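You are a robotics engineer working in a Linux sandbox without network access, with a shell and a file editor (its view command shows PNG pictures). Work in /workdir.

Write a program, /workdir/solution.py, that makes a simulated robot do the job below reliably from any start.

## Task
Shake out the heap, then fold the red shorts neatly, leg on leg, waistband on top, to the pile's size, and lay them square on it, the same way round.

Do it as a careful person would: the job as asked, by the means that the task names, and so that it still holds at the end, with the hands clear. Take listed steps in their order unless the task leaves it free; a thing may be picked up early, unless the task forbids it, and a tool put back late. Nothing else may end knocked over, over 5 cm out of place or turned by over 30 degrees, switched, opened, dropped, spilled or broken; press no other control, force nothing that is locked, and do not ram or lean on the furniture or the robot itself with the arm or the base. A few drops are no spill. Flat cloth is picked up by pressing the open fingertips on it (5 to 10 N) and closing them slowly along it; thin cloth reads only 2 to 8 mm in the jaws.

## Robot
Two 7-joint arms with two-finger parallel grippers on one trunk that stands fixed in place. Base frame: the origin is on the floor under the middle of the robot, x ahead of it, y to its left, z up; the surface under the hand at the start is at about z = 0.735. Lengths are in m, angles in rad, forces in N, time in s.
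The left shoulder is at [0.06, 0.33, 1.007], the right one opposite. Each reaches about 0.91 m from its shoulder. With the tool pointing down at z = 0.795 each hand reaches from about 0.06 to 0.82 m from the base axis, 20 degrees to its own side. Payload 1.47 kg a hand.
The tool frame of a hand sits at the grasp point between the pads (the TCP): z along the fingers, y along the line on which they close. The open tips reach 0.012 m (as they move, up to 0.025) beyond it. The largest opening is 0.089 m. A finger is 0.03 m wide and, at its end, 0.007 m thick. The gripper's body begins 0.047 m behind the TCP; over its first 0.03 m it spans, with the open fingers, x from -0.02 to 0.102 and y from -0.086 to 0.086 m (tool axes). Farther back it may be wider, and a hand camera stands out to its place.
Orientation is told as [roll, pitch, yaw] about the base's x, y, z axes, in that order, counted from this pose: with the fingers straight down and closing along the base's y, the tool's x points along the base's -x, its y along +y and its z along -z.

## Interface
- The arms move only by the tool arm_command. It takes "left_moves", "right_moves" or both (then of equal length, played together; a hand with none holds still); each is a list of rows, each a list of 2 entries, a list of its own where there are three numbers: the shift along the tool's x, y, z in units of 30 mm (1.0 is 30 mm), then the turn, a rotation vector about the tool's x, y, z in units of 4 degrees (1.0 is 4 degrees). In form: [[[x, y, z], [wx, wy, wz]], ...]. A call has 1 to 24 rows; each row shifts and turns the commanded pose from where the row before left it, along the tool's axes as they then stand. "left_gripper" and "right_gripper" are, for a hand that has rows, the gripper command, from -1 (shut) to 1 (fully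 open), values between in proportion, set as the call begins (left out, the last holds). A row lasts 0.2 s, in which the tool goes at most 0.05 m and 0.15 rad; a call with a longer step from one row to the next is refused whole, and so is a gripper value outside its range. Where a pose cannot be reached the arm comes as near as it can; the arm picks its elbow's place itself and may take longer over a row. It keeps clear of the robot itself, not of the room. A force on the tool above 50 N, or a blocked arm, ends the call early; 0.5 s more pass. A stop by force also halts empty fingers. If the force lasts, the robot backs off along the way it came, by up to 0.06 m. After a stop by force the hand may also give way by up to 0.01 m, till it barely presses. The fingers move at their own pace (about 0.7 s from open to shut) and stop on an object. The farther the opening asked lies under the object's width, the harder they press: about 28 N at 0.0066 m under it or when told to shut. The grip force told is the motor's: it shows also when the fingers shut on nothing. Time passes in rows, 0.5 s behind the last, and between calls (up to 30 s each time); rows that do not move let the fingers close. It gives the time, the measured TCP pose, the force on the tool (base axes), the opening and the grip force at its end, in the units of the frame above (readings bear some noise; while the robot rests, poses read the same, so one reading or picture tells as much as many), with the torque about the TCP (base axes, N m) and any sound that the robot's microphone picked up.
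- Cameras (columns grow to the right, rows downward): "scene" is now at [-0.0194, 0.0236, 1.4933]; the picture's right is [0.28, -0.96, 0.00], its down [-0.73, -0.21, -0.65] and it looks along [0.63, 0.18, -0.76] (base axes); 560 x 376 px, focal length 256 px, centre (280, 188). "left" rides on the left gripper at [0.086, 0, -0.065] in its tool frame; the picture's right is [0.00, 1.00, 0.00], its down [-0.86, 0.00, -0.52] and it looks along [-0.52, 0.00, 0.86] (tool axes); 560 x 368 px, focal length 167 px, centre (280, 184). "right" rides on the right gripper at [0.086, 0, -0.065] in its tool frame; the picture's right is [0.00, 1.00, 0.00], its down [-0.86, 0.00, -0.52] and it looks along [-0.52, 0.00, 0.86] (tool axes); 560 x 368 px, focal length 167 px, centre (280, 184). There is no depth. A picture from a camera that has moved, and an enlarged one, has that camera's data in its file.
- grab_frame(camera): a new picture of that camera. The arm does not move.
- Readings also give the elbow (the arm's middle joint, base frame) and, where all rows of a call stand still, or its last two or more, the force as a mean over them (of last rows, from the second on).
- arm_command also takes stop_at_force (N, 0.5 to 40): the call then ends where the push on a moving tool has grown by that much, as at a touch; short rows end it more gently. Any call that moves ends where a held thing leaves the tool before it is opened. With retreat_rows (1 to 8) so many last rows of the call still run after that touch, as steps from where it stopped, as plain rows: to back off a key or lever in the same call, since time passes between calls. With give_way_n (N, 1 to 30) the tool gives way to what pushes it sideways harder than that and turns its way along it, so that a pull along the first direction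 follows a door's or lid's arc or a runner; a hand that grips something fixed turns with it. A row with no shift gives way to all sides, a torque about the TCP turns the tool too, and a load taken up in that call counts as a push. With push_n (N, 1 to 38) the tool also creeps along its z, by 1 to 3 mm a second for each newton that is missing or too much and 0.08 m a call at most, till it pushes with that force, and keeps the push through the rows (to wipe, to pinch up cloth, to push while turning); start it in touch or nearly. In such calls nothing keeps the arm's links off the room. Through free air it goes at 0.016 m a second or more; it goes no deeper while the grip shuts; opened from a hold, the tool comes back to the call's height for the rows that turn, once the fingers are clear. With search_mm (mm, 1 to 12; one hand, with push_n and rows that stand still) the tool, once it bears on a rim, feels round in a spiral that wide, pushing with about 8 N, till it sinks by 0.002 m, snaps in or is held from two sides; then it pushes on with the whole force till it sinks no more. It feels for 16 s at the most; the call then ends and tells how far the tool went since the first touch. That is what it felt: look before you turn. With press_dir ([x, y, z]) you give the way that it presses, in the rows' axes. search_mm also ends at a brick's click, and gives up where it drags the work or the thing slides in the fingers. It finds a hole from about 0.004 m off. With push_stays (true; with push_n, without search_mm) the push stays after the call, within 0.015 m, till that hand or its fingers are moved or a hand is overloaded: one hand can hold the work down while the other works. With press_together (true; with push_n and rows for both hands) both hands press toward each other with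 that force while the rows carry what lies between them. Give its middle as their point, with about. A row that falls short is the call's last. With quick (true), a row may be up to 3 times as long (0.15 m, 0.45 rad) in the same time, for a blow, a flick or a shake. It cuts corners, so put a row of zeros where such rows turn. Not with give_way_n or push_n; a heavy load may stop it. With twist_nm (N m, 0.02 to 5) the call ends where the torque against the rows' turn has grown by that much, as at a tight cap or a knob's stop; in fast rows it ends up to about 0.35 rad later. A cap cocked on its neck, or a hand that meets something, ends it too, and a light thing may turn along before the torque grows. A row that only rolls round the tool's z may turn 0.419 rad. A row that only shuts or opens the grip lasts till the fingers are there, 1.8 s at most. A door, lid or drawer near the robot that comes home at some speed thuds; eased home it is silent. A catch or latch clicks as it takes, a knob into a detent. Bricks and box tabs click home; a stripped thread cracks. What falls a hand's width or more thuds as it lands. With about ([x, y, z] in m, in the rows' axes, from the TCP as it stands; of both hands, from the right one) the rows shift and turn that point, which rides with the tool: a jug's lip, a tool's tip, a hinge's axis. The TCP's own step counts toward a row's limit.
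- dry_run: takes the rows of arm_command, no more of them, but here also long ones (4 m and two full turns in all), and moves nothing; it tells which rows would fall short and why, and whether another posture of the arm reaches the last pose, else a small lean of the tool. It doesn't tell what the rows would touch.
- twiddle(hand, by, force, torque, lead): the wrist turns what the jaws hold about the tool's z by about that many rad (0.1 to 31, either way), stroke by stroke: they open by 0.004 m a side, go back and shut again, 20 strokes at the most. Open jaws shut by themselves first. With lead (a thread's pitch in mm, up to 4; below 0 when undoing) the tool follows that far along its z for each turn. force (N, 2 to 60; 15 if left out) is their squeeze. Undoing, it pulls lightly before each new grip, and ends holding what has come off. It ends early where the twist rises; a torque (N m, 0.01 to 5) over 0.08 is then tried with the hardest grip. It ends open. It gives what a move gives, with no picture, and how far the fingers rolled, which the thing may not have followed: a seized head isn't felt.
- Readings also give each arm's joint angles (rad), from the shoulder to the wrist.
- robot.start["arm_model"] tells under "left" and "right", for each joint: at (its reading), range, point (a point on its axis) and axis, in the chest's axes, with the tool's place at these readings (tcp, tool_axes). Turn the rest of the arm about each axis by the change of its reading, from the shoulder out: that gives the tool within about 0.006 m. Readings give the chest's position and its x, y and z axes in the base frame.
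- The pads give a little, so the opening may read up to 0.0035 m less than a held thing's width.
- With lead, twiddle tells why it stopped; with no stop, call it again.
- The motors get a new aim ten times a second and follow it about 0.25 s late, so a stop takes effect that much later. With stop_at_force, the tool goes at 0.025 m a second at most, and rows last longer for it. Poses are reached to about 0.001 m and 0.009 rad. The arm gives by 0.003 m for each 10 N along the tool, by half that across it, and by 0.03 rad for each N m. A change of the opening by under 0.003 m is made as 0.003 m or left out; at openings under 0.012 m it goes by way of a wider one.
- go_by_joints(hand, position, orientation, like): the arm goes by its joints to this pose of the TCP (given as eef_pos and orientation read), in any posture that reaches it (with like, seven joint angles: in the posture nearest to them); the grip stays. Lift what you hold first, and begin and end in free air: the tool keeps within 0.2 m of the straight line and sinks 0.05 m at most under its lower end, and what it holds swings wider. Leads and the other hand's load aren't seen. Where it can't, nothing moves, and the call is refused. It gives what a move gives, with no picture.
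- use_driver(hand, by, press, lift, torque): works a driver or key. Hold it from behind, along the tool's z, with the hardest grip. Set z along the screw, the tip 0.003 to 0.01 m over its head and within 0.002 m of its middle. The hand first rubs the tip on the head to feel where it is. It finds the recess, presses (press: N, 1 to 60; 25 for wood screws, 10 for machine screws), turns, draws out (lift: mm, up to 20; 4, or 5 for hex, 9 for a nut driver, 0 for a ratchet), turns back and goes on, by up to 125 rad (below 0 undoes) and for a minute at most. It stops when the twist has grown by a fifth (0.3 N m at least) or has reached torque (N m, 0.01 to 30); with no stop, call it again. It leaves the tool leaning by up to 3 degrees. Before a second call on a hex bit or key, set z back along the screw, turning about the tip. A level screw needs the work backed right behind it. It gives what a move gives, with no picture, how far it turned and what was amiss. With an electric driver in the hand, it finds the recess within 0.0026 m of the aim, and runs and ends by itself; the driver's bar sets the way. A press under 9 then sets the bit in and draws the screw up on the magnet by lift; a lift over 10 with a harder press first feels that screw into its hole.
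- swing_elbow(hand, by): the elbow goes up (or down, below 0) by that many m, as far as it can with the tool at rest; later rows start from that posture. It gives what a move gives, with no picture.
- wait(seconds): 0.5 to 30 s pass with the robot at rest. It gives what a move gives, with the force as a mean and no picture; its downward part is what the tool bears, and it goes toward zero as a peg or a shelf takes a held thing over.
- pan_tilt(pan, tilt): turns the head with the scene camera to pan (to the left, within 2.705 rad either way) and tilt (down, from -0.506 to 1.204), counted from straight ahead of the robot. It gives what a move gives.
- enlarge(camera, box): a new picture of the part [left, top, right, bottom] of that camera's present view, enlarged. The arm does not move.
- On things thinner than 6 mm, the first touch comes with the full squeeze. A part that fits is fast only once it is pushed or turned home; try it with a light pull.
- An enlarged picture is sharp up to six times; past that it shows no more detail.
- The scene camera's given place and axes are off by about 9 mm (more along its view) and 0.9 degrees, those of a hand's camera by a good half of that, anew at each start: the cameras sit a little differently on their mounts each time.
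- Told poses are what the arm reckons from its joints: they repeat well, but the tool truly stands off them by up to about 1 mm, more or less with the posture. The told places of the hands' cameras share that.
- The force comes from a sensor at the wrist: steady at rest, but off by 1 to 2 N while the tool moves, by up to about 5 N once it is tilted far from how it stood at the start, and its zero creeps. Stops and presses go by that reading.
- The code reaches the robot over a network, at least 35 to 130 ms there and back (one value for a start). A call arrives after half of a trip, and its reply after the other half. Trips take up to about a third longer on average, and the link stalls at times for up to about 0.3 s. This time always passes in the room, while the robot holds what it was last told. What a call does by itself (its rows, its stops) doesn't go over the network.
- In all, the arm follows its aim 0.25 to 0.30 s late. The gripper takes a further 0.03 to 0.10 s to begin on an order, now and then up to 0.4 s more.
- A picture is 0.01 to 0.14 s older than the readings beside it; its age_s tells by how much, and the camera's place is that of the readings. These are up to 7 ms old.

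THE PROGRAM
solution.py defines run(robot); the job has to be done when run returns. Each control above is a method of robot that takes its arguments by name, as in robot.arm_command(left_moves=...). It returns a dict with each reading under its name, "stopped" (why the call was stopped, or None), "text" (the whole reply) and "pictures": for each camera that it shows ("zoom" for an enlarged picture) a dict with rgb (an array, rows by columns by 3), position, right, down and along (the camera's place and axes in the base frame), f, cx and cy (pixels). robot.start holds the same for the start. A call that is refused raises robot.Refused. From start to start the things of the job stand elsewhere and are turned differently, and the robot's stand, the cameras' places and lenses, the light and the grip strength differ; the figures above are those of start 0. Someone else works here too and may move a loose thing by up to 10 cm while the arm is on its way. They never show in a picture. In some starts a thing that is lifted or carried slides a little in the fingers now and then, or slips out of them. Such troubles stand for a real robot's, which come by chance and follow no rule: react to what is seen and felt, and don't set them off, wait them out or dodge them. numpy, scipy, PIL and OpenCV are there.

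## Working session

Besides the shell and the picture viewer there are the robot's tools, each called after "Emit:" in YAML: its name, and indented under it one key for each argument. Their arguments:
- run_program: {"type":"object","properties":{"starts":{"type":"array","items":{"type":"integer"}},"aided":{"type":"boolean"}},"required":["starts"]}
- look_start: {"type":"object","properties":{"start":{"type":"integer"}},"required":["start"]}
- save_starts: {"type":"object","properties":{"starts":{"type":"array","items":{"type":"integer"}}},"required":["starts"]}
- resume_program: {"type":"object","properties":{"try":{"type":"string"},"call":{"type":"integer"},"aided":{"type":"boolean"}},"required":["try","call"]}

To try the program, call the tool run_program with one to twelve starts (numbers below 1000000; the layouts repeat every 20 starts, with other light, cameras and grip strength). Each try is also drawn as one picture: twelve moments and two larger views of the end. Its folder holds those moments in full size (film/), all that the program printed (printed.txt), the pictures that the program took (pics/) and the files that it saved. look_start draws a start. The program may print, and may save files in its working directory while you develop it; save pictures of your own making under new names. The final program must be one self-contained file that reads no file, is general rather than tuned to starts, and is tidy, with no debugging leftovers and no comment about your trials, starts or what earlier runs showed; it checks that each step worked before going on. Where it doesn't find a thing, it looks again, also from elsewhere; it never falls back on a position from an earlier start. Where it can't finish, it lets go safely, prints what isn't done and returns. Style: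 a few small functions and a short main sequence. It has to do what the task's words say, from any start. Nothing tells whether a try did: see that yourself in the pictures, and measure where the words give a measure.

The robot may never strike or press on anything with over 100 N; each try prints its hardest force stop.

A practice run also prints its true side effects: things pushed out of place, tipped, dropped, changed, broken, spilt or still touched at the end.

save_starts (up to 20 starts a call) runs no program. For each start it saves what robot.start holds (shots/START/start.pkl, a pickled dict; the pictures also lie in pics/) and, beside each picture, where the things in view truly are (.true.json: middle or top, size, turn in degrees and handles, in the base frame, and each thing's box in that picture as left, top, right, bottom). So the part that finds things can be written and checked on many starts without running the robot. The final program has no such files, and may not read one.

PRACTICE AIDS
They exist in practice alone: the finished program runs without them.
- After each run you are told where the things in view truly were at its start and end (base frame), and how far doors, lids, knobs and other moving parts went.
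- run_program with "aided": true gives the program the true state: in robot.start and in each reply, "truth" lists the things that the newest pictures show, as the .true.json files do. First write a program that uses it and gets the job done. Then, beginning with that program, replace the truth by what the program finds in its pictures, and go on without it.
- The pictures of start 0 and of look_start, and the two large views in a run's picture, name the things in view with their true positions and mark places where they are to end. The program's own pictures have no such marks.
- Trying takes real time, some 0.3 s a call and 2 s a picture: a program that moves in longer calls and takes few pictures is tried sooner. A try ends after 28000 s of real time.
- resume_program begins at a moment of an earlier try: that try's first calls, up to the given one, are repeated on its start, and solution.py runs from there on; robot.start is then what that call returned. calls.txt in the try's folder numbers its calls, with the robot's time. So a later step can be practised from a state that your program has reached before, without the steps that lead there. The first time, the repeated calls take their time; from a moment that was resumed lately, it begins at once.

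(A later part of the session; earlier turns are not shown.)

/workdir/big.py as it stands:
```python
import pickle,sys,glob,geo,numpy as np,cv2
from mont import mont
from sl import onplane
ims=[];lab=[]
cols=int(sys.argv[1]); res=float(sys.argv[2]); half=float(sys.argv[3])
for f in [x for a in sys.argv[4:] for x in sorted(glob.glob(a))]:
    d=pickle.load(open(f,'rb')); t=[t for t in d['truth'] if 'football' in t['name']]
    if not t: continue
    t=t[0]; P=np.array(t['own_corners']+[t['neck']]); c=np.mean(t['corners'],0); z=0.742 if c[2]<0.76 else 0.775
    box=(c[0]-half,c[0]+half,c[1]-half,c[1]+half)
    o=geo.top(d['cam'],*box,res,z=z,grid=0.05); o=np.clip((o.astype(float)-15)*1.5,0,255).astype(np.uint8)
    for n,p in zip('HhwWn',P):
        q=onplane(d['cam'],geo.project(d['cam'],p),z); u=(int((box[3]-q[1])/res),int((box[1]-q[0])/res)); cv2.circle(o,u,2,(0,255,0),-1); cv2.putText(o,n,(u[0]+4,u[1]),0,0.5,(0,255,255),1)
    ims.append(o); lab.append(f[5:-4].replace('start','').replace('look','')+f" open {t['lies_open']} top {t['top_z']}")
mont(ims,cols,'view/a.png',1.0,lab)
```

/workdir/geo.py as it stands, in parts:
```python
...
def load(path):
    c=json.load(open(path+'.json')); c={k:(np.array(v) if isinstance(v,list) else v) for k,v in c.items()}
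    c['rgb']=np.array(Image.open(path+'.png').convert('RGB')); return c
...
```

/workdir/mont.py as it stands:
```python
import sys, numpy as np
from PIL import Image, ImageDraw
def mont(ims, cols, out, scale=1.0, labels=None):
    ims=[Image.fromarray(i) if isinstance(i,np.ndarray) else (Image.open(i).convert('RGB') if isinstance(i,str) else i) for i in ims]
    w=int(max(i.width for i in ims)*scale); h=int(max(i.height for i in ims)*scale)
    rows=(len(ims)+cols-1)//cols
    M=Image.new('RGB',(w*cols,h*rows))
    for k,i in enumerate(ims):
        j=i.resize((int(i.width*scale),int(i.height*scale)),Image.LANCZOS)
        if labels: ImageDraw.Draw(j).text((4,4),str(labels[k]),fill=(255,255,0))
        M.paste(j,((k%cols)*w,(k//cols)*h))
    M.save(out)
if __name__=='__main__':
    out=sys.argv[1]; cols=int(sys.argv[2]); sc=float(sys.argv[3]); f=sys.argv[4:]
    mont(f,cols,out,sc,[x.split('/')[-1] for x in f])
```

View /workdir/view/a.png

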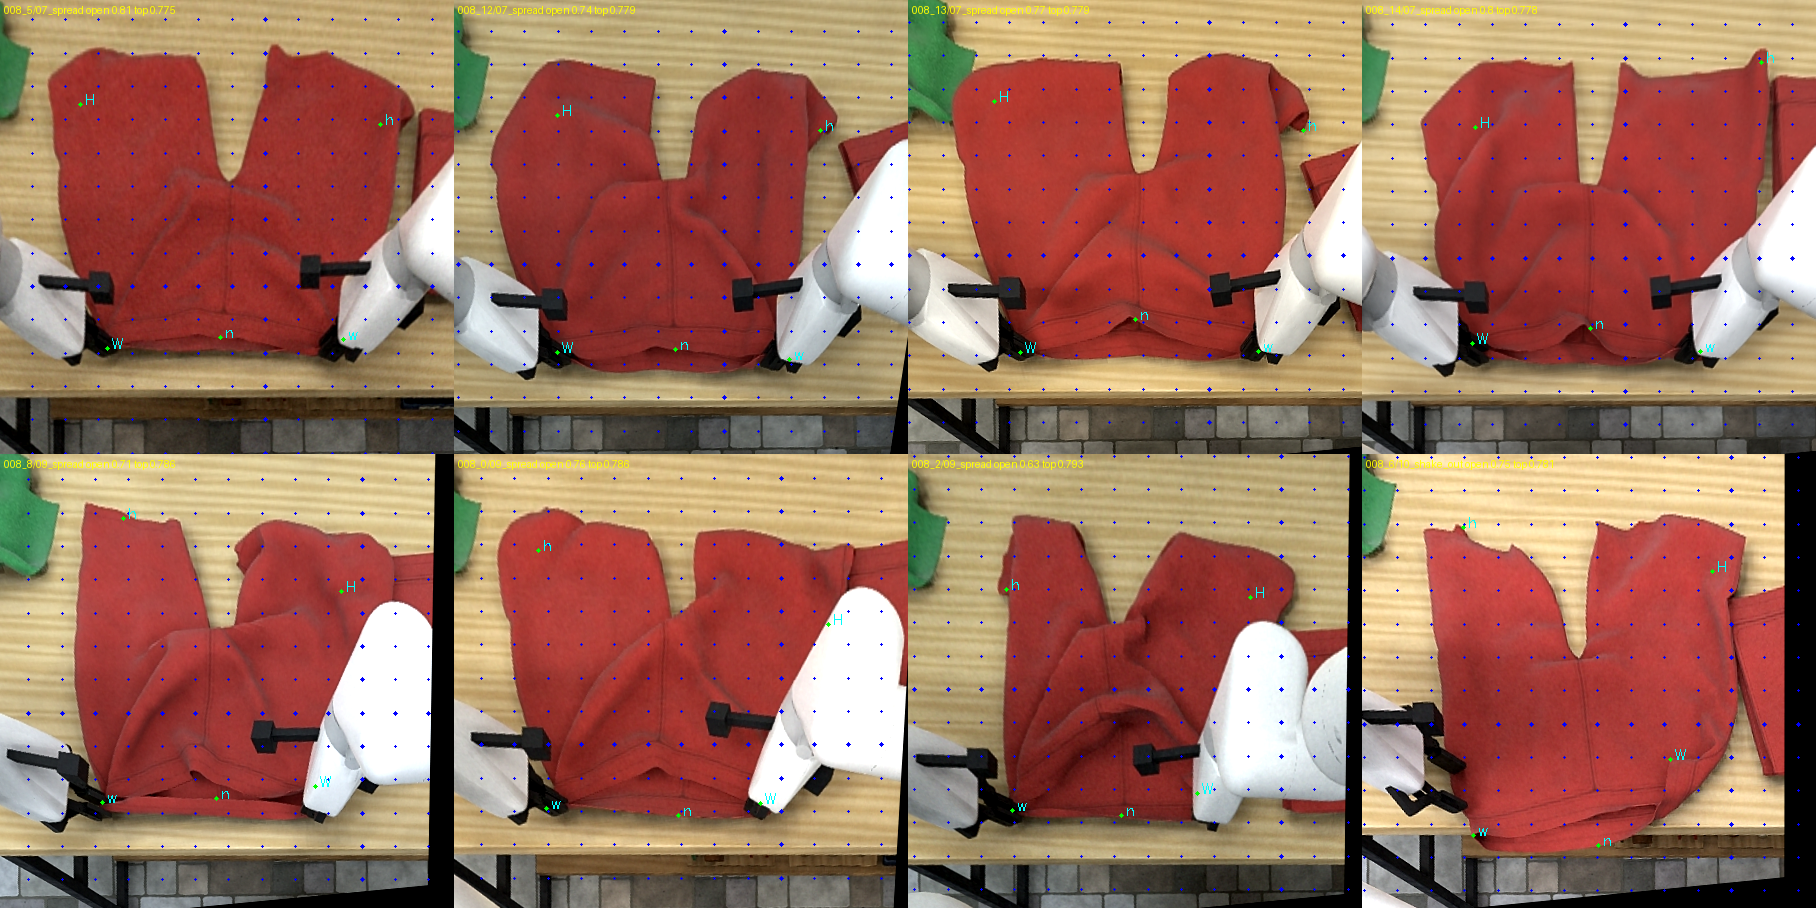

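```bash
cd /workdir && tail -5 runs/003_start0/printed.txt; tail -3 runs/003_start0/calls.txt; tail -3 runs/004_start0/printed.txt; ls -la --time-style=full-iso runs/003_start0 runs/004_start0 | head -40; grep -v '^   ' runs/008_start13/log.txt | sed -n 44,84p | cut -c1-330
```

```text
     truth {'centre': [0.566, 0.156, 1.096], 'top_z': 1.24, 'own_corners': [[0.497, 0.188, 0.8], [0.523, 0.106, 1.071], [0.604, 0.098, 1.072], [0.605, 0.121, 1.015]], 'lies_open': 0.09, 'neck': [0.579, 0.112, 1.117]}
[wait] t=28.1 wall=2917 stop=None l:[0.557, 0.156, 1.222] o=[-0.0, 0.0, -0.0] F=[-0.2, 0.1, -2.3] op=0.0129 g=23.7 r:[0.349, -0.448, 1.101] o=[-0.0, 0.0, -0.0] F=[0.0, 0.0, 0.0] op=0.0889 g=0.0
     truth {'centre': [0.566, 0.156, 1.096], 'top_z': 1.24, 'own_corners': [[0.499, 0.191, 0.8], [0.522, 0.107, 1.071], [0.604, 0.098, 1.072], [0.605, 0.12, 1.015]], 'lies_open': 0.09, 'neck': [0.579, 0.112, 1.117]}
[pic scene] t=None wall=2918 stop=None l:[0.557, 0.156, 1.222] o=[-0.0, 0.0, -0.0] F=[-0.2, 0.1, -2.3] op=0.0129 g=23.7 r:[0.349, -0.448, 1.101] o=[-0.0, 0.0, -0.0] F=[0.0, 0.0, 0.0] op=0.0889 g=0.0
     truth {'centre': [0.566, 0.156, 1.096], 'top_z': 1.24, 'own_corners': [[0.499, 0.19, 0.8], [0.523, 0.107, 1.071], [0.604, 0.098, 1.072], [0.605, 0.12, 1.015]], 'lies_open': 0.09, 'neck': [0.579, 0.112, 1.117]}
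16 25.6 s grab_frame
17 28.1 s wait
18 28.2 s grab_frame
#29 [lift] t=56.3 w=518 l:[0.503, 0.422, 1.246] F=[-0.2, 0.2, -2.5] op=0.0035 r:[0.501, -0.156, 1.249] F=[-0.5, -2.0, 0.7] op=0.0 
#30 [pic scene]
     truth {'top_z': 1.236, 'own_corners': [[0.433, 0.527, 0.743], [0.567, 0.391, 1.05], [0.482, 0.332, 0.949], [0.514, 0.393, 0.783]], 'lies_open': 0.13, 'neck': [0.425, 0.378, 0.901]}
runs/003_start0:
total 1108
drwxr-xr-x  4 agent agent    4096 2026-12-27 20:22:21.547554486 +0000 .
drwxr-xr-x 55 agent agent    4096 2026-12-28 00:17:56.486919701 +0000 ..
-rw-r--r--  1 agent agent     343 1970-01-01 00:00:00.000000000 +0000 calls.txt
drwxr-xr-x  2 agent agent    4096 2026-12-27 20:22:21.535554486 +0000 film
-rw-r--r--  1 agent agent 1097705 1970-01-01 00:00:00.000000000 +0000 film.png
drwxr-xr-x  2 agent agent    4096 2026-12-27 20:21:58.179670438 +0000 pics
-rw-r--r--  1 agent agent   10087 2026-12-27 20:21:58.191555535 +0000 printed.txt
-rw-r--r--  1 agent agent    4044 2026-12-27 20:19:14.398274234 +0000 solution.py

runs/004_start0:
total 1456
drwxr-xr-x  4 agent agent    4096 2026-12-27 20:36:50.371515468 +0000 .
drwxr-xr-x 55 agent agent    4096 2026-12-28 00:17:56.486919701 +0000 ..
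-rw-r--r--  1 agent agent     631 1970-01-01 00:00:00.000000000 +0000 calls.txt
drwxr-xr-x  2 agent agent    4096 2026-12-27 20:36:50.359515468 +0000 film
-rw-r--r--  1 agent agent 1455210 1970-01-01 00:00:00.000000000 +0000 film.png
drwxr-xr-x  2 agent agent    4096 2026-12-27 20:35:27.781452429 +0000 pics
-rw-r--r--  1 agent agent    4047 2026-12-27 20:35:27.791519176 +0000 printed.txt
-rw-r--r--  1 agent agent    8033 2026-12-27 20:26:47.052236241 +0000 solution.py
#43 [shake_out/let_go/stay] t=89.7 w=788 l:[0.341, 0.457, 0.79, -0.0, 0.007, -0.501] F=[0.2, -1.4, -0.1] op=0.0037 r:[0.34, -0.206, 0.792, -0.076, -0.309, 0.493] F=[-0.2, 1.3, -1.5] op=0.0515 
#44 [shake_out/pinch/move] t=94.8 w=842 l:[0.341, 0.457, 0.79, -0.0, 0.007, -0.501] F=[0.2, -1.0, 0.0] op=0.0037 r:[0.726, -0.031, 0.77, 1.455, 0.027, 0.25] F=[-0.4, 0.4, -0.6] op=0.0315 
#45 [shake_out/pinch/stay] t=96.6 w=860 l:[0.341, 0.457, 0.79, -0.0, 0.007, -0.501] F=[0.3, -1.2, 0.0] op=0.0037 r:[0.728, -0.029, 0.765, 1.453, 0.03, 0.249] F=[-2.3, -1.7, 7.4] op=0.032 
#46 [shake_out/pinch/stay] t=97.8 w=870 l:[0.341, 0.457, 0.79, -0.0, 0.007, -0.501] F=[0.2, -1.0, -0.1] op=0.0037 r:[0.726, -0.027, 0.765, 1.453, 0.032, 0.255] F=[-3.2, 0.6, 7.8] op=0.014 
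#47 [shake_out/pinch/stay] t=99.2 w=882 l:[0.341, 0.457, 0.79, -0.0, 0.007, -0.501] F=[0.1, -1.1, -0.1] op=0.0037 r:[0.727, -0.027, 0.765, 1.453, 0.03, 0.251] F=[-1.7, 0.3, 5.9] op=0.0023 
#48 [shake_out/spread/shake_taut/move] t=103.5 w=923 l:[0.582, 0.41, 1.264, 0.001, 0.885, -0.362] F=[-0.3, -1.0, -1.4] op=0.0037 r:[0.58, -0.196, 1.259, 1.454, 0.867, 0.725] F=[-1.4, 1.3, -2.5] op=0.0023 
#49 [shake_out/spread/shake_taut/move] t=107.2 w=951 l:[0.583, 0.474, 1.263, -0.008, 0.879, -0.373] F=[-0.4, -3.5, -1.2] op=0.0039 r:[0.58, -0.258, 1.259, 1.463, 0.859, 0.739] F=[-1.7, 3.7, -2.3] op=0.0023 stopped in row 2 (right hand): the force on the tool changed by as much as was asked; the commanded pose now lies on the row
#50 [shake_out/spread/shake_taut/move] t=108.2 w=958 l:[0.579, 0.466, 1.266, 0.007, 0.877, -0.269] F=[0.0, -3.3, -1.2] op=0.0039 r:[0.58, -0.253, 1.264, 1.443, 0.893, 0.622] F=[-1.6, 3.5, -2.4] op=0.0023 
#51 [shake_out/spread/shake_taut/shake] t=110.4 w=977 l:[0.579, 0.465, 1.265, 0.008, 0.875, -0.266] F=[-0.4, -2.4, -1.0] op=0.0039 r:[0.58, -0.253, 1.264, 1.443, 0.9, 0.621] F=[-1.2, 3.4, -2.4] op=0.0023 
#52 [shake_out/spread/move] t=115.3 w=1018 l:[0.341, 0.486, 0.79, -0.002, 0.003, -0.506] F=[-0.3, -2.3, -0.6] op=0.0037 r:[0.34, -0.236, 0.792, 1.451, -0.296, 0.62] F=[-0.2, 2.7, -2.0] op=0.0023 
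#53 [shake_out/spread/shorts] enlarge
#54 [pinch_waistband/let_go/stay] t=117.4 w=1033 l:[0.342, 0.485, 0.79, 0.001, 0.004, -0.506] F=[-0.3, -0.1, 0.1] op=0.0508 r:[0.34, -0.236, 0.792, 1.447, -0.292, 0.613] F=[-0.9, 1.0, -1.5] op=0.0513 
#55 [shake_out/pinch_waistband/pinch/move] t=122.6 w=1042 l:[0.693, 0.222, 0.769, -1.547, -0.002, 0.002] F=[-0.2, 0.0, 0.0] op=0.0308 r:[0.698, -0.002, 0.768, 1.601, -0.012, 0.152] F=[0.0, 0.6, -1.0] op=0.0313 
#56 [pinch_waistband/pinch/stay] t=124.4 w=1056 l:[0.694, 0.222, 0.763, -1.548, -0.0, 0.002] F=[-2.3, 0.0, 7.4] op=0.0313 r:[0.698, -0.001, 0.764, 1.599, -0.007, 0.15] F=[-1.4, -1.4, 6.8] op=0.0315 
#57 [pinch_waistband/pinch/stay] t=125.4 w=1065 l:[0.694, 0.221, 0.764, -1.548, -0.0, 0.002] F=[-3.6, -0.1, 8.3] op=0.0161 r:[0.698, 0.001, 0.765, 1.599, -0.007, 0.152] F=[-2.9, -0.1, 8.1] op=0.0163 
#58 [pinch_waistband/pinch/stay] t=127.4 w=1082 l:[0.694, 0.221, 0.764, -1.55, 0.004, 0.0] F=[-1.5, -1.1, 6.0] op=0.0021 r:[0.698, 0.001, 0.767, 1.6, 0.0, 0.157] F=[-2.4, -0.4, 9.0] op=0.0028 
#59 [shake_out/spread/shake_taut/move] t=130.8 w=1113 l:[0.581, 0.208, 1.261, -1.547, 0.874, -0.698] F=[0.0, 0.0, -1.7] op=0.0021 r:[0.584, 0.004, 1.256, 1.592, 0.754, 0.978] F=[-1.4, 0.6, -4.2] op=0.0021 
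#60 [shake_out/spread/shake_taut/move] t=135.0 w=1142 l:[0.581, 0.286, 1.26, -1.553, 0.868, -0.705] F=[-0.5, -1.6, -1.2] op=0.0021 r:[0.584, -0.074, 1.257, 1.594, 0.756, 0.979] F=[-1.5, 2.2, -3.4] op=0.0021 stopped in row 3 (left hand): the force on the tool changed by as much as was asked; the commanded pose now lies on the row
#61 [shake_out/spread/shake_taut/move] t=136.0 w=1150 l:[0.581, 0.278, 1.265, -1.545, 0.895, -0.583] F=[-0.4, -0.2, -1.0] op=0.0021 r:[0.58, -0.067, 1.264, 1.598, 0.799, 0.909] F=[-2.0, 0.7, -3.2] op=0.0021 
#62 [shake_out/spread/shake_taut/shake] t=138.2 w=1169 l:[0.58, 0.278, 1.265, -1.543, 0.903, -0.583] F=[-0.2, 0.0, -1.3] op=0.0021 r:[0.58, -0.067, 1.265, 1.597, 0.8, 0.909] F=[-1.4, 0.7, -3.2] op=0.0021 
#63 [shake_out/spread/move] t=142.8 w=1213 l:[0.349, 0.28, 0.776, -1.547, 0.003, -0.499] F=[1.0, -0.6, 0.3] op=0.0021 r:[0.35, -0.067, 0.775, 1.602, -0.132, 0.375] F=[0.6, 0.8, -1.3] op=0.0021 
#64 [shake_out/spread/shorts] enlarge
#65 [fold_leg_on_leg/let_go/stay] t=144.3 w=1226 l:[0.349, 0.28, 0.776, -1.547, 0.003, -0.499] F=[-0.1, -0.2, -0.1] op=0.0513 r:[0.35, -0.067, 0.775, 1.602, -0.132, 0.375] F=[0.2, 0.9, -1.0] op=0.0021 
#66 [fold_leg_on_leg/pinch/park/move] t=149.7 w=1268 l:[0.403, 0.629, 1.02, -0.004, -0.007, 0.003] F=[0.1, -0.1, -0.3] op=0.0513 r:[0.35, -0.067, 0.775, 1.602, -0.132, 0.375] F=[0.2, 0.6, -0.8] op=0.0021 
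#67 [fold_leg_on_leg/pinch/move] t=153.9 w=1309 l:[0.606, 0.101, 0.771, -0.02, 0.005, -0.0] F=[-0.2, -0.1, 0.0] op=0.0513 r:[0.35, -0.067, 0.775, 1.602, -0.132, 0.375] F=[0.0, 0.6, -0.5] op=0.0021 
#68 [fold_leg_on_leg/pinch/stay] t=155.7 w=1332 l:[0.606, 0.101, 0.76, -0.019, 0.007, -0.0] F=[-3.1, 0.8, 8.1] op=0.0515 r:[0.35, -0.067, 0.775, 1.602, -0.132, 0.375] F=[0.0, 0.5, -0.7] op=0.0021 
#69 [fold_leg_on_leg/pinch/stay] t=157.1 w=1353 l:[0.609, 0.101, 0.763, -0.018, 0.009, -0.003] F=[0.6, 0.5, 6.6] op=0.026 r:[0.35, -0.067, 0.775, 1.602, -0.132, 0.375] F=[0.2, 0.5, -0.6] op=0.0021 
#70 [fold_leg_on_leg/pinch/stay] t=158.3 w=1373 l:[0.608, 0.101, 0.763, -0.022, 0.009, -0.003] F=[-1.0, 0.4, 7.5] op=0.0113 r:[0.35, -0.067, 0.775, 1.602, -0.132, 0.375] F=[0.2, 0.7, -0.4] op=0.0021 
#71 [fold_leg_on_leg/let_go/stay] t=159.5 w=1392 l:[0.608, 0.101, 0.763, -0.022, 0.009, -0.005] F=[-0.7, 0.2, 7.3] op=0.0108 r:[0.35, -0.067, 0.775, 1.602, -0.132, 0.375] F=[-0.6, 0.5, -0.6] op=0.0508 
#72 [fold_leg_on_leg/move] t=161.3 w=1422 l:[0.606, 0.11, 0.771, -0.019, 0.008, -0.649] F=[0.1, 0.3, -0.1] op=0.0099 r:[0.35, -0.068, 0.815, 1.599, -0.129, 0.376] F=[-0.4, 1.0, -1.1] op=0.0508 
#73 [fold_leg_on_leg/pinch/move] t=166.3 w=1472 l:[0.606, 0.111, 0.77, -0.018, 0.006, -0.648] F=[-0.2, -0.1, -0.1] op=0.0097 r:[0.37, 0.106, 0.769, -0.021, 0.345, -0.011] F=[-0.2, -0.2, 0.0] op=0.0508 
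#74 [fold_leg_on_leg/pinch/stay] t=168.1 w=1489 l:[0.606, 0.11, 0.77, -0.019, 0.008, -0.647] F=[-0.2, -0.1, -0.1] op=0.0097 r:[0.373, 0.108, 0.763, -0.02, 0.346, -0.007] F=[-2.0, -1.3, 6.8] op=0.0513 
#75 [fold_leg_on_leg/pinch/stay] t=169.5 w=1503 l:[0.606, 0.11, 0.77, -0.019, 0.008, -0.647] F=[-0.1, 0.0, -0.2] op=0.0097 r:[0.375, 0.108, 0.765, -0.022, 0.349, -0.003] F=[0.3, -1.9, 8.3] op=0.0248 
#76 [fold_leg_on_leg/pinch/stay] t=175.1 w=1554 l:[0.606, 0.11, 0.77, -0.019, 0.008, -0.647] F=[0.1, -0.2, 0.0] op=0.0097 r:[0.374, 0.108, 0.765, -0.024, 0.346, -0.002] F=[-1.1, -2.2, 8.9] op=0.006 
#77 [fold_leg_on_leg/move] t=176.4 w=1568 l:[0.606, 0.11, 0.77, -0.018, 0.006, -0.649] F=[-0.2, -0.3, 0.0] op=0.0097 r:[0.373, 0.077, 0.776, -0.022, 0.21, 0.212] F=[0.0, 0.9, -0.8] op=0.0055 
#78 [fold_leg_on_leg/hang_and_lay/move] t=181.6 w=1615 l:[0.701, 0.22, 1.171, 1.565, 0.589, -0.407] F=[-0.2, 0.0, -1.9] op=0.0087 r:[0.702, -0.005, 1.117, 1.571, 0.532, 0.568] F=[-0.9, 0.5, -1.5] op=0.0055 
#79 [fold_leg_on_leg/hang_and_lay/shake] t=183.9 w=1634 l:[0.701, 0.221, 1.172, 1.57, 0.589, -0.404] F=[0.4, -0.2, -1.8] op=0.0087 r:[0.702, -0.005, 1.117, 1.569, 0.533, 0.567] F=[-1.2, 0.6, -1.7] op=0.0055 
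#80 [fold_leg_on_leg/hang_and_lay/_snap] enlarge
#81 [fold_leg_on_leg/hang_and_lay/move] t=188.1 w=1676 l:[0.371, 0.218, 0.825, 1.572, -0.137, -0.237] F=[0.6, 0.0, -0.3] op=0.0092 r:[0.37, -0.008, 0.771, 1.575, -0.007, 0.293] F=[0.2, 0.5, -0.1] op=0.0055 
#82 [take_waist_corners/let_go/stay] t=189.3 w=1687 l:[0.371, 0.218, 0.825, 1.572, -0.137, -0.238] F=[0.5, 0.1, -0.4] op=0.0092 r:[0.37, -0.008, 0.77, 1.575, -0.007, 0.293] F=[-0.5, 0.3, -0.8] op=0.0357 
#83 [take_waist_corners/park/move] t=194.6 w=1738 l:[0.371, 0.218, 0.825, 1.572, -0.137, -0.238] F=[0.6, 0.0, -0.4] op=0.0092 r:[0.4, -0.629, 1.02, -0.004, -0.0, 0.0] F=[-0.1, -0.2, -0.1] op=0.0508 
```

```bash
cd /workdir && python3 big.py 4 0.0013 0.30 runs/008_start5/look09* runs/008_start12/look09* runs/008_start13/look09* runs/008_start14/look09* runs/008_start8/look11* runs/008_start13/look12* runs/008_start13/look15*  runs/008_start14/look12*; for s in 5 12 13 14; do grep -A1 "hang_and_lay/_snap" runs/008_start$s/log.txt | sed -n 2p | cut -c1-260; grep -A1 "take_waist_corners/shorts" runs/008_start$s/log.txt | sed -n 2p | cut -c1-260; done
```

```text
     truth {'top_z': 1.171, 'own_corners': [[0.736, 0.254, 0.813], [0.826, 0.211, 0.809], [0.831, -0.022, 0.938], [0.766, -0.025, 0.942]], 'lies_open': 0.15, 'neck': [0.758, -0.03, 1.108]}
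     truth {'top_z': 0.82, 'own_corners': [[0.672, 0.288, 0.738], [0.725, 0.31, 0.737], [0.593, -0.076, 0.757], [0.567, -0.053, 0.74]], 'lies_open': 0.37, 'neck': [0.413, -0.033, 0.757]}
     truth {'top_z': 1.174, 'own_corners': [[0.702, 0.266, 0.821], [0.82, 0.239, 0.83], [0.777, 0.01, 0.928], [0.706, 0.004, 0.938]], 'lies_open': 0.18, 'neck': [0.707, -0.024, 1.106]}
     truth {'top_z': 0.824, 'own_corners': [[0.637, 0.318, 0.736], [0.683, 0.305, 0.754], [0.548, -0.031, 0.777], [0.526, -0.013, 0.74]], 'lies_open': 0.34, 'neck': [0.365, -0.033, 0.751]}
     truth {'top_z': 1.169, 'own_corners': [[0.711, 0.302, 0.823], [0.824, 0.209, 0.816], [0.772, 0.014, 0.943], [0.727, -0.007, 0.944]], 'lies_open': 0.17, 'neck': [0.703, 0.013, 1.122]}
     truth {'top_z': 0.816, 'own_corners': [[0.644, 0.365, 0.754], [0.675, 0.358, 0.746], [0.538, -0.027, 0.754], [0.516, -0.029, 0.736]], 'lies_open': 0.38, 'neck': [0.347, 0.005, 0.753]}
     truth {'top_z': 1.172, 'own_corners': [[0.683, 0.234, 0.823], [0.794, 0.242, 0.822], [0.76, -0.007, 0.93], [0.691, 0.006, 0.957]], 'lies_open': 0.16, 'neck': [0.706, -0.038, 1.112]}
     truth {'top_z': 0.823, 'own_corners': [[0.616, 0.258, 0.759], [0.686, 0.3, 0.746], [0.54, -0.066, 0.739], [0.508, -0.019, 0.736]], 'lies_open': 0.35, 'neck': [0.349, -0.045, 0.746]}
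```

View /workdir/view/a.png

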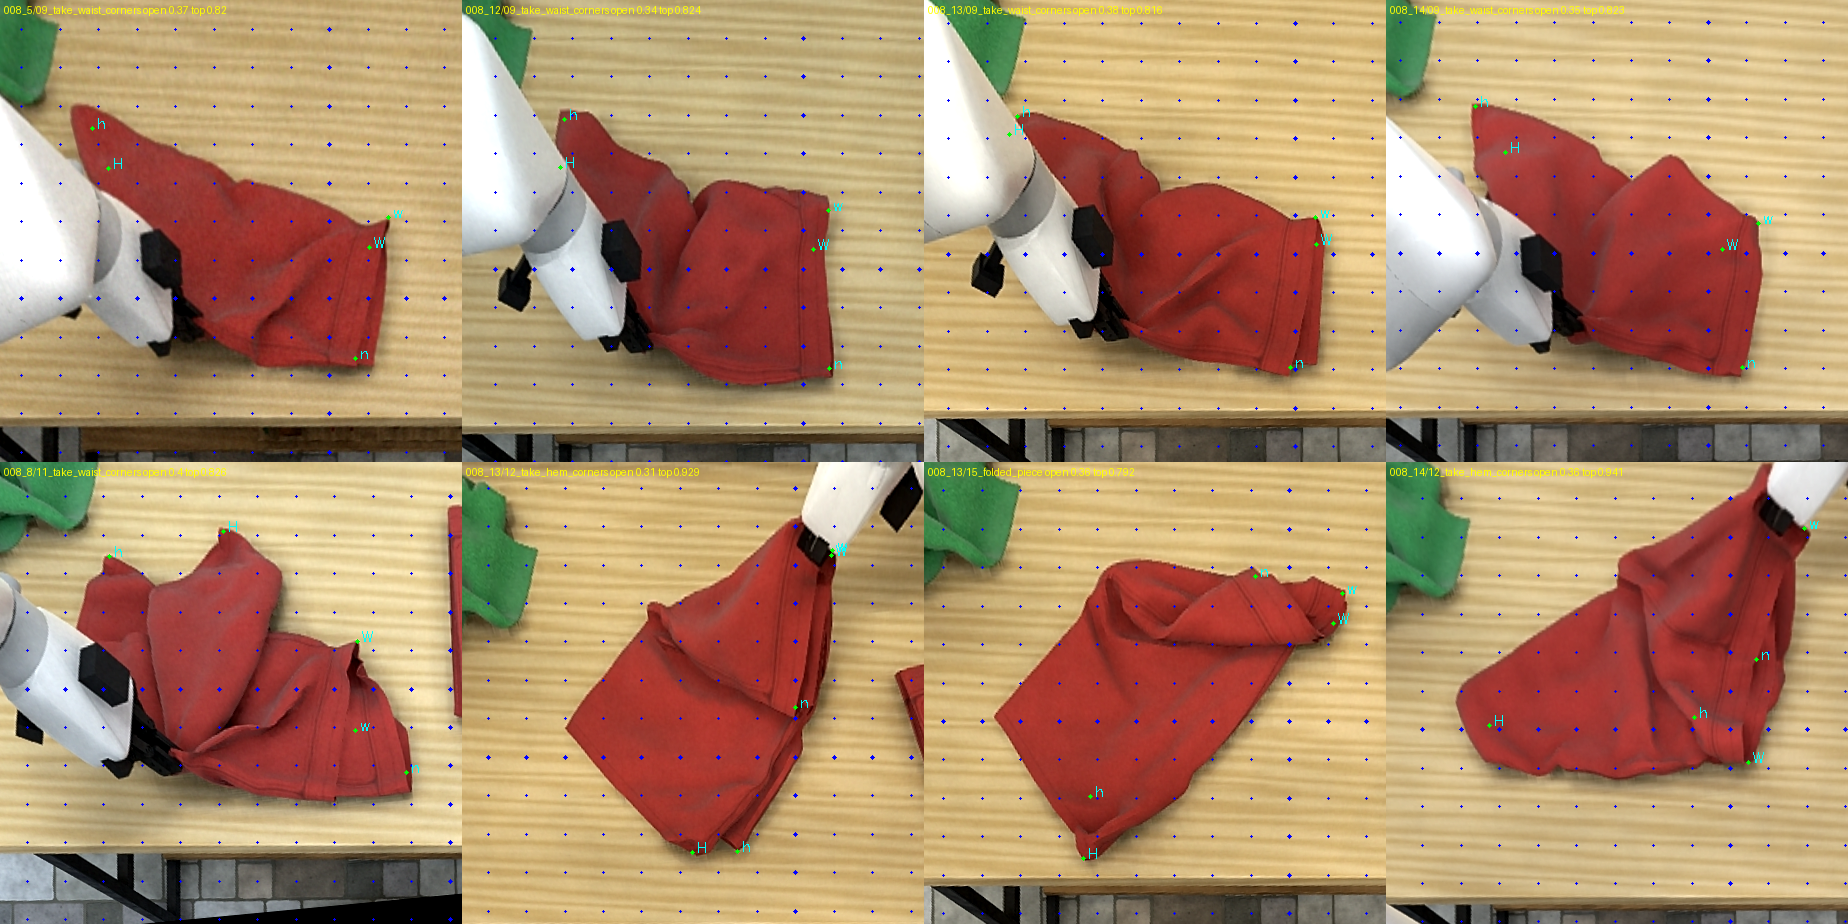

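```bash
cd /workdir && python3 - <<'E'
import pickle,numpy as np,cv2,geo,glob
from mont import mont
ims=[]
for s in (5,12,13,0):
    d=pickle.load(open(f'runs/008_start{s}/look01_pile.pkl','rb'))
    P=[t for t in d['truth'] if 'folded' in t['name']]
    print([{k:v for k,v in p.items()} for p in P]); print(d['scene']['pile_corner'],np.degrees(d['scene']['pile_angle']),d['scene']['near'],d['scene']['pile_left'],d['scene']['lane'])
    c=P[-1]['centre']; res=0.001; box=(c[0]-0.22,c[0]+0.22,c[1]-0.22,c[1]+0.22)
    o=geo.top(d['cam'],*box,res,z=0.765,grid=0.05); o=np.clip((o.astype(float)-15)*1.5,0,255).astype(np.uint8)
    for p in P:
        a=np.radians(p['yaw']); R=np.array([[np.cos(a),-np.sin(a)],[np.sin(a),np.cos(a)]])
        q=np.array([[1,1],[1,-1],[-1,-1],[-1,1]])*np.array(p['size'][:2])/2@R.T+p['centre'][:2]
        cv2.polylines(o,[np.array([[(box[3]-y)/res,(box[1]-x)/res] for x,y in q]).astype(np.int32)],True,(0,255,0),1)
    k=d['scene']['pile_corner']; cv2.circle(o,(int((box[3]-k[1])/res),int((box[1]-k[0])/res)),3,(255,255,0),-1)
    ims.append(o)
mont(ims,4,'view/a.png',1.0,['5','12','13','0'])
E
for s in 5 8 12 13 14; do echo $s; grep -E "(take_waist_corners|take_hem_corners|fold_onto_pile)/pinch/stay" runs/008_start$s/log.txt | sed -E 's/l:\[[^]]*\]//; s/r:\[[^]]*\]//' | awk 'NR%3==0' | cut -c1-170; done; cat mock.py
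```

```text
[{'name': 'folded red shorts', 'centre': [0.607, -0.381, 0.759], 'size': [0.317, 0.278, 0.016], 'yaw': -93.0, 'tilt': 0, 'foot_top_z': [0.751, 0.767]}, {'name': 'folded red shorts', 'centre': [0.599, -0.379, 0.743], 'size': [0.317, 0.278, 0.016], 'yaw': -95.0, 'tilt': 0, 'foot_top_z': [0.732, 0.753]}]
[ 0.48054487 -0.21199393] -2.894427490234375 0.34 -0.21749999999999992 0.06875000000000003
[{'name': 'folded red shorts', 'centre': [0.592, -0.368, 0.759], 'size': [0.317, 0.278, 0.016], 'yaw': -70.0, 'tilt': 0, 'foot_top_z': [0.751, 0.767]}, {'name': 'folded red shorts', 'centre': [0.58, -0.358, 0.743], 'size': [0.317, 0.278, 0.016], 'yaw': -73.0, 'tilt': 0, 'foot_top_z': [0.732, 0.753]}]
[ 0.4096421  -0.26074087] 19.825568008422852 0.29 -0.18000000000000005 0.08749999999999997
[{'name': 'folded red shorts', 'centre': [0.552, -0.335, 0.759], 'size': [0.317, 0.278, 0.016], 'yaw': -69.0, 'tilt': 0, 'foot_top_z': [0.751, 0.767]}, {'name': 'folded red shorts', 'centre': [0.539, -0.325, 0.743], 'size': [0.317, 0.278, 0.016], 'yaw': -72.0, 'tilt': 0, 'foot_top_z': [0.732, 0.753]}]
[ 0.36824614 -0.23012811] 20.734982299804688 0.29 -0.14249999999999996 0.10625000000000001
[]
[ 0.50716947 -0.1312424 ] 10.430113601684571 0.3375 -0.08999999999999997 0.18250000000000002
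5
#87 [take_waist_corners/pinch/stay] t=203.6 w=1919  F=[0.3, -0.5, 0.3] op=0.0104  F=[-1.7, 0.7, 7.3] op=0.008 
#100 [take_hem_corners/pinch/stay] t=233.3 w=2235  F=[0.7, 0.6, 8.5] op=0.0092  F=[0.0, 0.4, -0.6] op=0.0069 
#116 [fold_onto_pile/pinch/stay] t=271.2 w=2630  F=[0.1, -0.2, 8.4] op=0.022  F=[0.1, 1.2, 8.0] op=0.0265 
8
#105 [take_waist_corners/pinch/stay] t=244.3 w=2255  F=[0.9, -0.3, -0.1] op=0.0096  F=[-2.1, 0.3, 7.0] op=0.0053 
#117 [take_hem_corners/pinch/stay] t=267.3 w=2546  F=[-0.1, 1.1, 7.8] op=0.004  F=[0.3, -0.1, -0.7] op=0.004 
#134 [fold_onto_pile/pinch/stay] t=307.4 w=3075  F=[0.2, -1.7, 6.5] op=0.0012  F=[0.1, -0.1, 8.3] op=0.0068 
12
#87 [take_waist_corners/pinch/stay] t=222.2 w=1896  F=[1.1, 0.2, -1.0] op=0.0031  F=[-0.3, 0.4, 7.0] op=0.0075 
#100 [take_hem_corners/pinch/stay] t=250.8 w=2183  F=[0.7, 0.7, 6.8] op=0.0096  F=[-0.9, 0.6, -0.3] op=0.0065 
#116 [fold_onto_pile/pinch/stay] t=292.1 w=2604  F=[0.4, 0.1, 6.3] op=0.0075  F=[-1.5, -1.9, 8.2] op=0.0052 
13
#88 [take_waist_corners/pinch/stay] t=204.4 w=1850  F=[0.6, -0.2, -0.6] op=0.0092  F=[-2.3, 0.4, 6.9] op=0.006 
#100 [take_hem_corners/pinch/stay] t=228.3 w=2140  F=[0.6, 0.5, 5.7] op=0.0048  F=[-0.6, 0.4, -1.8] op=0.0055 
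14
#89 [take_waist_corners/pinch/stay] t=211.4 w=1801  F=[0.9, -0.4, -0.8] op=0.0036  F=[-1.1, 0.7, 7.3] op=0.006 
"""kinematic stand-in: checks reach, joint limits, link clearance and the program's logic"""
import os, pickle, sys, inspect, numpy as np, cv2
from scipy.spatial.transform import Rotation as R_
import core as C
S0=pickle.load(open('shots/0/start.pkl','rb')); LAY=pickle.load(open('layouts.pkl','rb'))
GAP=[.56,.46,.53,.56,.56,.56,.5,.53,.56,.6,.49,.52,.51,.52,.58,.52,.49,.55,.56,.5]
CH=np.array([0,0,1.007])
def rod(a,t):
    K=np.array([[0,-a[2],a[1]],[a[2],0,-a[0]],[-a[1],a[0],0]]); return np.eye(3)+np.sin(t)*K+(1-np.cos(t))*K@K
class Arm:
    def __init__(s,h):
        m=S0['arm_model'][h]; s.h=h; s.q0=np.array(m['at']); s.P=np.array(m['point'])+CH; s.A=np.array(m['axis']); s.A/=np.linalg.norm(s.A,axis=1)[:,None]
        s.lim=np.array(m['range']); s.t=np.array(m['tcp'])+CH; s.R=R_.from_matrix(np.array(m['tool_axes']).T).as_matrix(); s.q=s.q0.copy()
    def fk(s,q):
        R=np.eye(3); t=np.zeros(3); P=[];A=[]
        for i in range(7):
            P.append(R@s.P[i]+t); A.append(R@s.A[i]); Q=rod(s.A[i],q[i]-s.q0[i]); t=t+R@(s.P[i]-Q@s.P[i]); R=R@Q
        return R@s.t+t,R@s.R,np.array(P),np.array(A)
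    def ik(s,p,R):
        q=s.q.copy()
        for it in range(40):
            x,Q,P,A=s.fk(q); e=np.r_[p-x,0.3*R_.from_matrix(R@Q.T).as_rotvec()]
            if np.linalg.norm(e)<3e-4 and it>3: break
            J=np.vstack([np.cross(A,x-P).T,0.3*A.T]); Ji=J.T@np.linalg.inv(J@J.T+1e-4*np.eye(6))
            d=Ji@e
            if it<3: d+=(np.eye(7)-Ji@J)@(-0.3*q*np.array([0,0,1,0,0.2,0,0]))
            q=np.clip(q+np.clip(d,-0.2,0.2),s.lim[:,0]+0.03,s.lim[:,1]-0.03)
        s.q=q; return np.linalg.norm(e)
    def caps(s):
        x,Q,P,A=s.fk(s.q)
        return [(P[0],P[3],0.06),(P[3],P[4],0.05),(P[4],x-0.247*Q[:,2],0.05),(x-0.247*Q[:,2],x-0.08*Q[:,2],0.045),(x-0.06*Q[:,2]+0.04*Q[:,1],x-0.06*Q[:,2]-0.04*Q[:,1],0.03),(x-0.07*Q[:,2],x-0.07*Q[:,2]+0.08*Q[:,0],0.025)]
U=np.linspace(0,1,12)[:,None]
def cd(a,b): return np.linalg.norm((a[0]+U*(a[1]-a[0]))[:,None]-(b[0]+U*(b[1]-b[0]))[None],axis=-1).min()-a[2]-b[2]
class Robot:
    class Refused(Exception): pass
    def __init__(s,st,verbose):
        s.a={h:Arm(h) for h in C.HANDS}; s.op={h:0.089 for h in C.HANDS}; s.t=0; s.v=verbose; s.st=st; s.taut=0.66; s.start=s.read(None); s.L=LAY[st]
    def read(s,stop,push=0):
        d=dict(t=s.t,stopped=stop)
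        for h,a in s.a.items():
            x,Q,_,_=a.fk(a.q); d[h+'_eef_pos']=x.tolist(); d[h+'_orientation']=R_.from_matrix(Q@np.diag([-1.,1,-1])).as_euler('xyz').tolist()
            d[h+'_opening']=s.op[h]; d[h+'_wrist_force']=[0,0,push]; d[h+'_joint angles']=a.q.tolist()
        return d
    def go_by_joints(s,hand,position,orientation,like):
        a=s.a[hand]; x,Q,_,_=a.fk(a.q); a.q=np.array(like); a.ik(x,Q); return s.read(None)
    def arm_command(s,**k):
        tag='/'.join(x.function for x in inspect.stack(0)[2:6][::-1] if x.function not in('run','move','<module>','main'))
        hs=[h for h in C.HANDS if h+'_moves' in k]; n=len(k[hs[0]+'_moves']); assert 1<=n<=24 and all(len(k[h+'_moves'])==n for h in hs)
        cur={h:s.a[h].fk(s.a[h].q)[:2] for h in hs}; f=3 if k.get('quick') else 1; stop=None; worst=dict(err=0,arm=9,body=9,low=9,wall=9,dq=0)
        for i in range(n):
            d0=np.linalg.norm(s.a['left'].fk(s.a['left'].q)[0]-s.a['right'].fk(s.a['right'].q)[0])
            for h in hs:
                v,w=map(np.array,k[h+'_moves'][i]); v=v*0.03; w=np.radians(4*w)
                assert np.linalg.norm(v)<=0.05*f and np.linalg.norm(w)<=0.15*f,(v,w)
                if 'stop_at_force' in k: v=v*min(1,max(0.0,s.taut-0.035-d0)/2/max(np.linalg.norm(v),1e-9))
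                p,Q=cur[h]; cur[h]=(p+Q@v,Q@R_.from_rotvec(w).as_matrix()); q=s.a[h].q.copy()
                worst['err']=max(worst['err'],s.a[h].ik(*cur[h])); worst['dq']=max(worst['dq'],abs(q-s.a[h].q).max())
            cl,cr=s.a['left'].caps(),s.a['right'].caps()
            worst['arm']=min(worst['arm'],min(cd(a,b) for a in cl for b in cr))
            body=[(np.array([0.06,y,0.7]),np.array([0.06,y,1.0]),0.065) for y in(0.33,-0.33)]+[(np.array([-0.05,0,1.0]),np.array([-0.05,0,1.5]),0.06)]
            worst['body']=min(worst['body'],min(cd(a,b) for a in cl[2:]+cr[2:] for b in body))
            worst['low']=min(worst['low'],min(min(a[0][2],a[1][2])-a[2]-0.735 for a in cl[1:]+cr[1:]))
            worst['wall']=min(worst['wall'],s.L['x0']+0.65-max(max(cur[h][0][0]+0.025 for h in hs),max(max(a[0][0],a[1][0])+a[2] for a in cl+cr)))
            s.t+=0.2
            if 'stop_at_force' in k and np.linalg.norm(cur['left'][0]-cur['right'][0])>s.taut-0.04: stop='asked'; break
        s.t+=0.6
        for h in hs:
            if h+'_gripper' in k: assert -1<=k[h+'_gripper']<=1; s.op[h]=max(0.004,(k[h+'_gripper']+1)/2*0.089)
        bad=worst['err']>0.005 or worst['arm']<0.03 or worst['body']<0.02 or worst['low']<0.015 or worst['wall']<0.06 or worst['dq']>0.7
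        r=s.read(stop,k.get('push_n',0))
        if bad or s.v:
            A=C.Arms(s); A.now=r
            print(s.st,'BAD' if bad else '   ',f'{s.t:5.1f}',tag,{a:round(float(b),3) for a,b in worst.items()},*[f"{h[0]}{np.round(A.pose(h),2).tolist()} q{np.round(s.a[h].q,1).tolist()}" for h in hs])
        return r
class Scene:
    def __init__(s,robot,arms):
        L=robot.L; s.r=robot; s.arms=arms; s.near=L['x0']; s.left=L['y1']; u=C.heading(L['A']); v=C.heading(L['A']+np.pi/2)
        s.pile_angle=L['A']; s.pile_corner=L['C']-0.133*u+0.161*v; s.pile_left=max(s.pile_corner[1],(s.pile_corner+0.257*u)[1]); s.n={}; s.lane=s.pile_left+GAP[robot.st]/2
        s.pile=C.filled([s.pile_corner,s.pile_corner+0.257*u,s.pile_corner+0.257*u-0.3*v,s.pile_corner-0.3*v]); s.table=C.filled([[s.near,s.left],[s.near+0.65,s.left],[s.near+.65,s.left-1.3],[s.near,s.left-1.3]])
        for left, right in (([0.45, 0.42, 0.91], [0.42, -0.02, 0.93]), ([0.62, 0.2, 0.93], [0.6, -0.2, 0.91]),([0.42, 0.1, 0.93], [0.42, -0.42, 0.91])):
            arms.move({"left": [*left, -1.1, 0.4, -0.8], "right": [*right, 1.1, 0.4, 0.8]}, grip=-1)
        arms.park()
    def measure_pile(s): pass
    def shorts(s,*a,**k):
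        f=inspect.stack(0)[1].function; s.n[f]=n=s.n.get(f,0)+1; l=s.arms.place('left')[:2]; r=s.arms.place('right')[:2]; A=np.array
        if f=='grasp_heap': P=[A([s.near+0.24,s.pile_left+0.2])+0.11*C.heading(a) for a in np.arange(0,6.2,0.3)]
        if f=='drag_out': L=0.45 if n==1 else 0.62; P=[l,l+[0.08,-L+0.08],l+[0,-L],l+[-0.08,-L+0.08]]; s.r.taut=0.66
        if f=='spread':
            c=(l+r)/2
            P=[l,r+[0.41,0.17],r] if n==1 else [l,l+[0.41,-0.17],r] if n==2 else [l,l+[0.33,-0.15],c+[0.32,0],r+[0.33,0.14],r] if n==3 else [l+[-.02,.02],l+[0.45,0.05],c+[0.44,0.05],c+[0.255,0.01],c+[0.255,-0.01],c+[0.44,-0.05],r+[0.45,-0.05],r-0.02]
            s.r.taut=0.66 if n<3 else 0.39; s.l,s.rr=l,r
        if f=='shake_out': P=[s.l,s.rr+[0.41,0.17],s.rr]
        if f=='take_waist_corners':
            e=inspect.stack(0)[1].frame.f_locals['expected']; P=[e,e+[0.01,0.15],l+[0.34,0],l,e+[-0.19,-0.04]]
        if f=='take_hem_corners':
            e=inspect.stack(0)[1].frame.f_locals['expected']+[0.02,0]; P=[e,r,r+[0.1,0.22],e+[0.13,0.19]]; s.r.taut=0.47
        if f=='folded_piece':
            T=inspect.stack(0)[1].frame.f_locals['turn']; u=C.heading(T); v=C.heading(T+np.pi/2); h=A([s.near+0.04,s.pile_left+0.05-(0.1*v+0.465*u)[1]]); P=[h,h+0.25*v,h+0.29*v+0.19*u,h+0.29*v+0.465*u,h+0.1*v+0.465*u,h+0.02*v+0.2*u]
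        return C.filled(P)&s.table
C.Scene=Scene
if __name__=='__main__':
    sts=[int(a) for a in sys.argv[1:]] or range(20)
    for st in sts:
        r=Robot(st,len(sts)==1); C.ATTEMPTS=1; C.VARIANT=int(os.environ.get('V',0)); C.run(r); print(st,'done',round(r.t))Traceback (most recent call last):
  File "<stdin>", line 8, in <module>
IndexError: list index out of range
```

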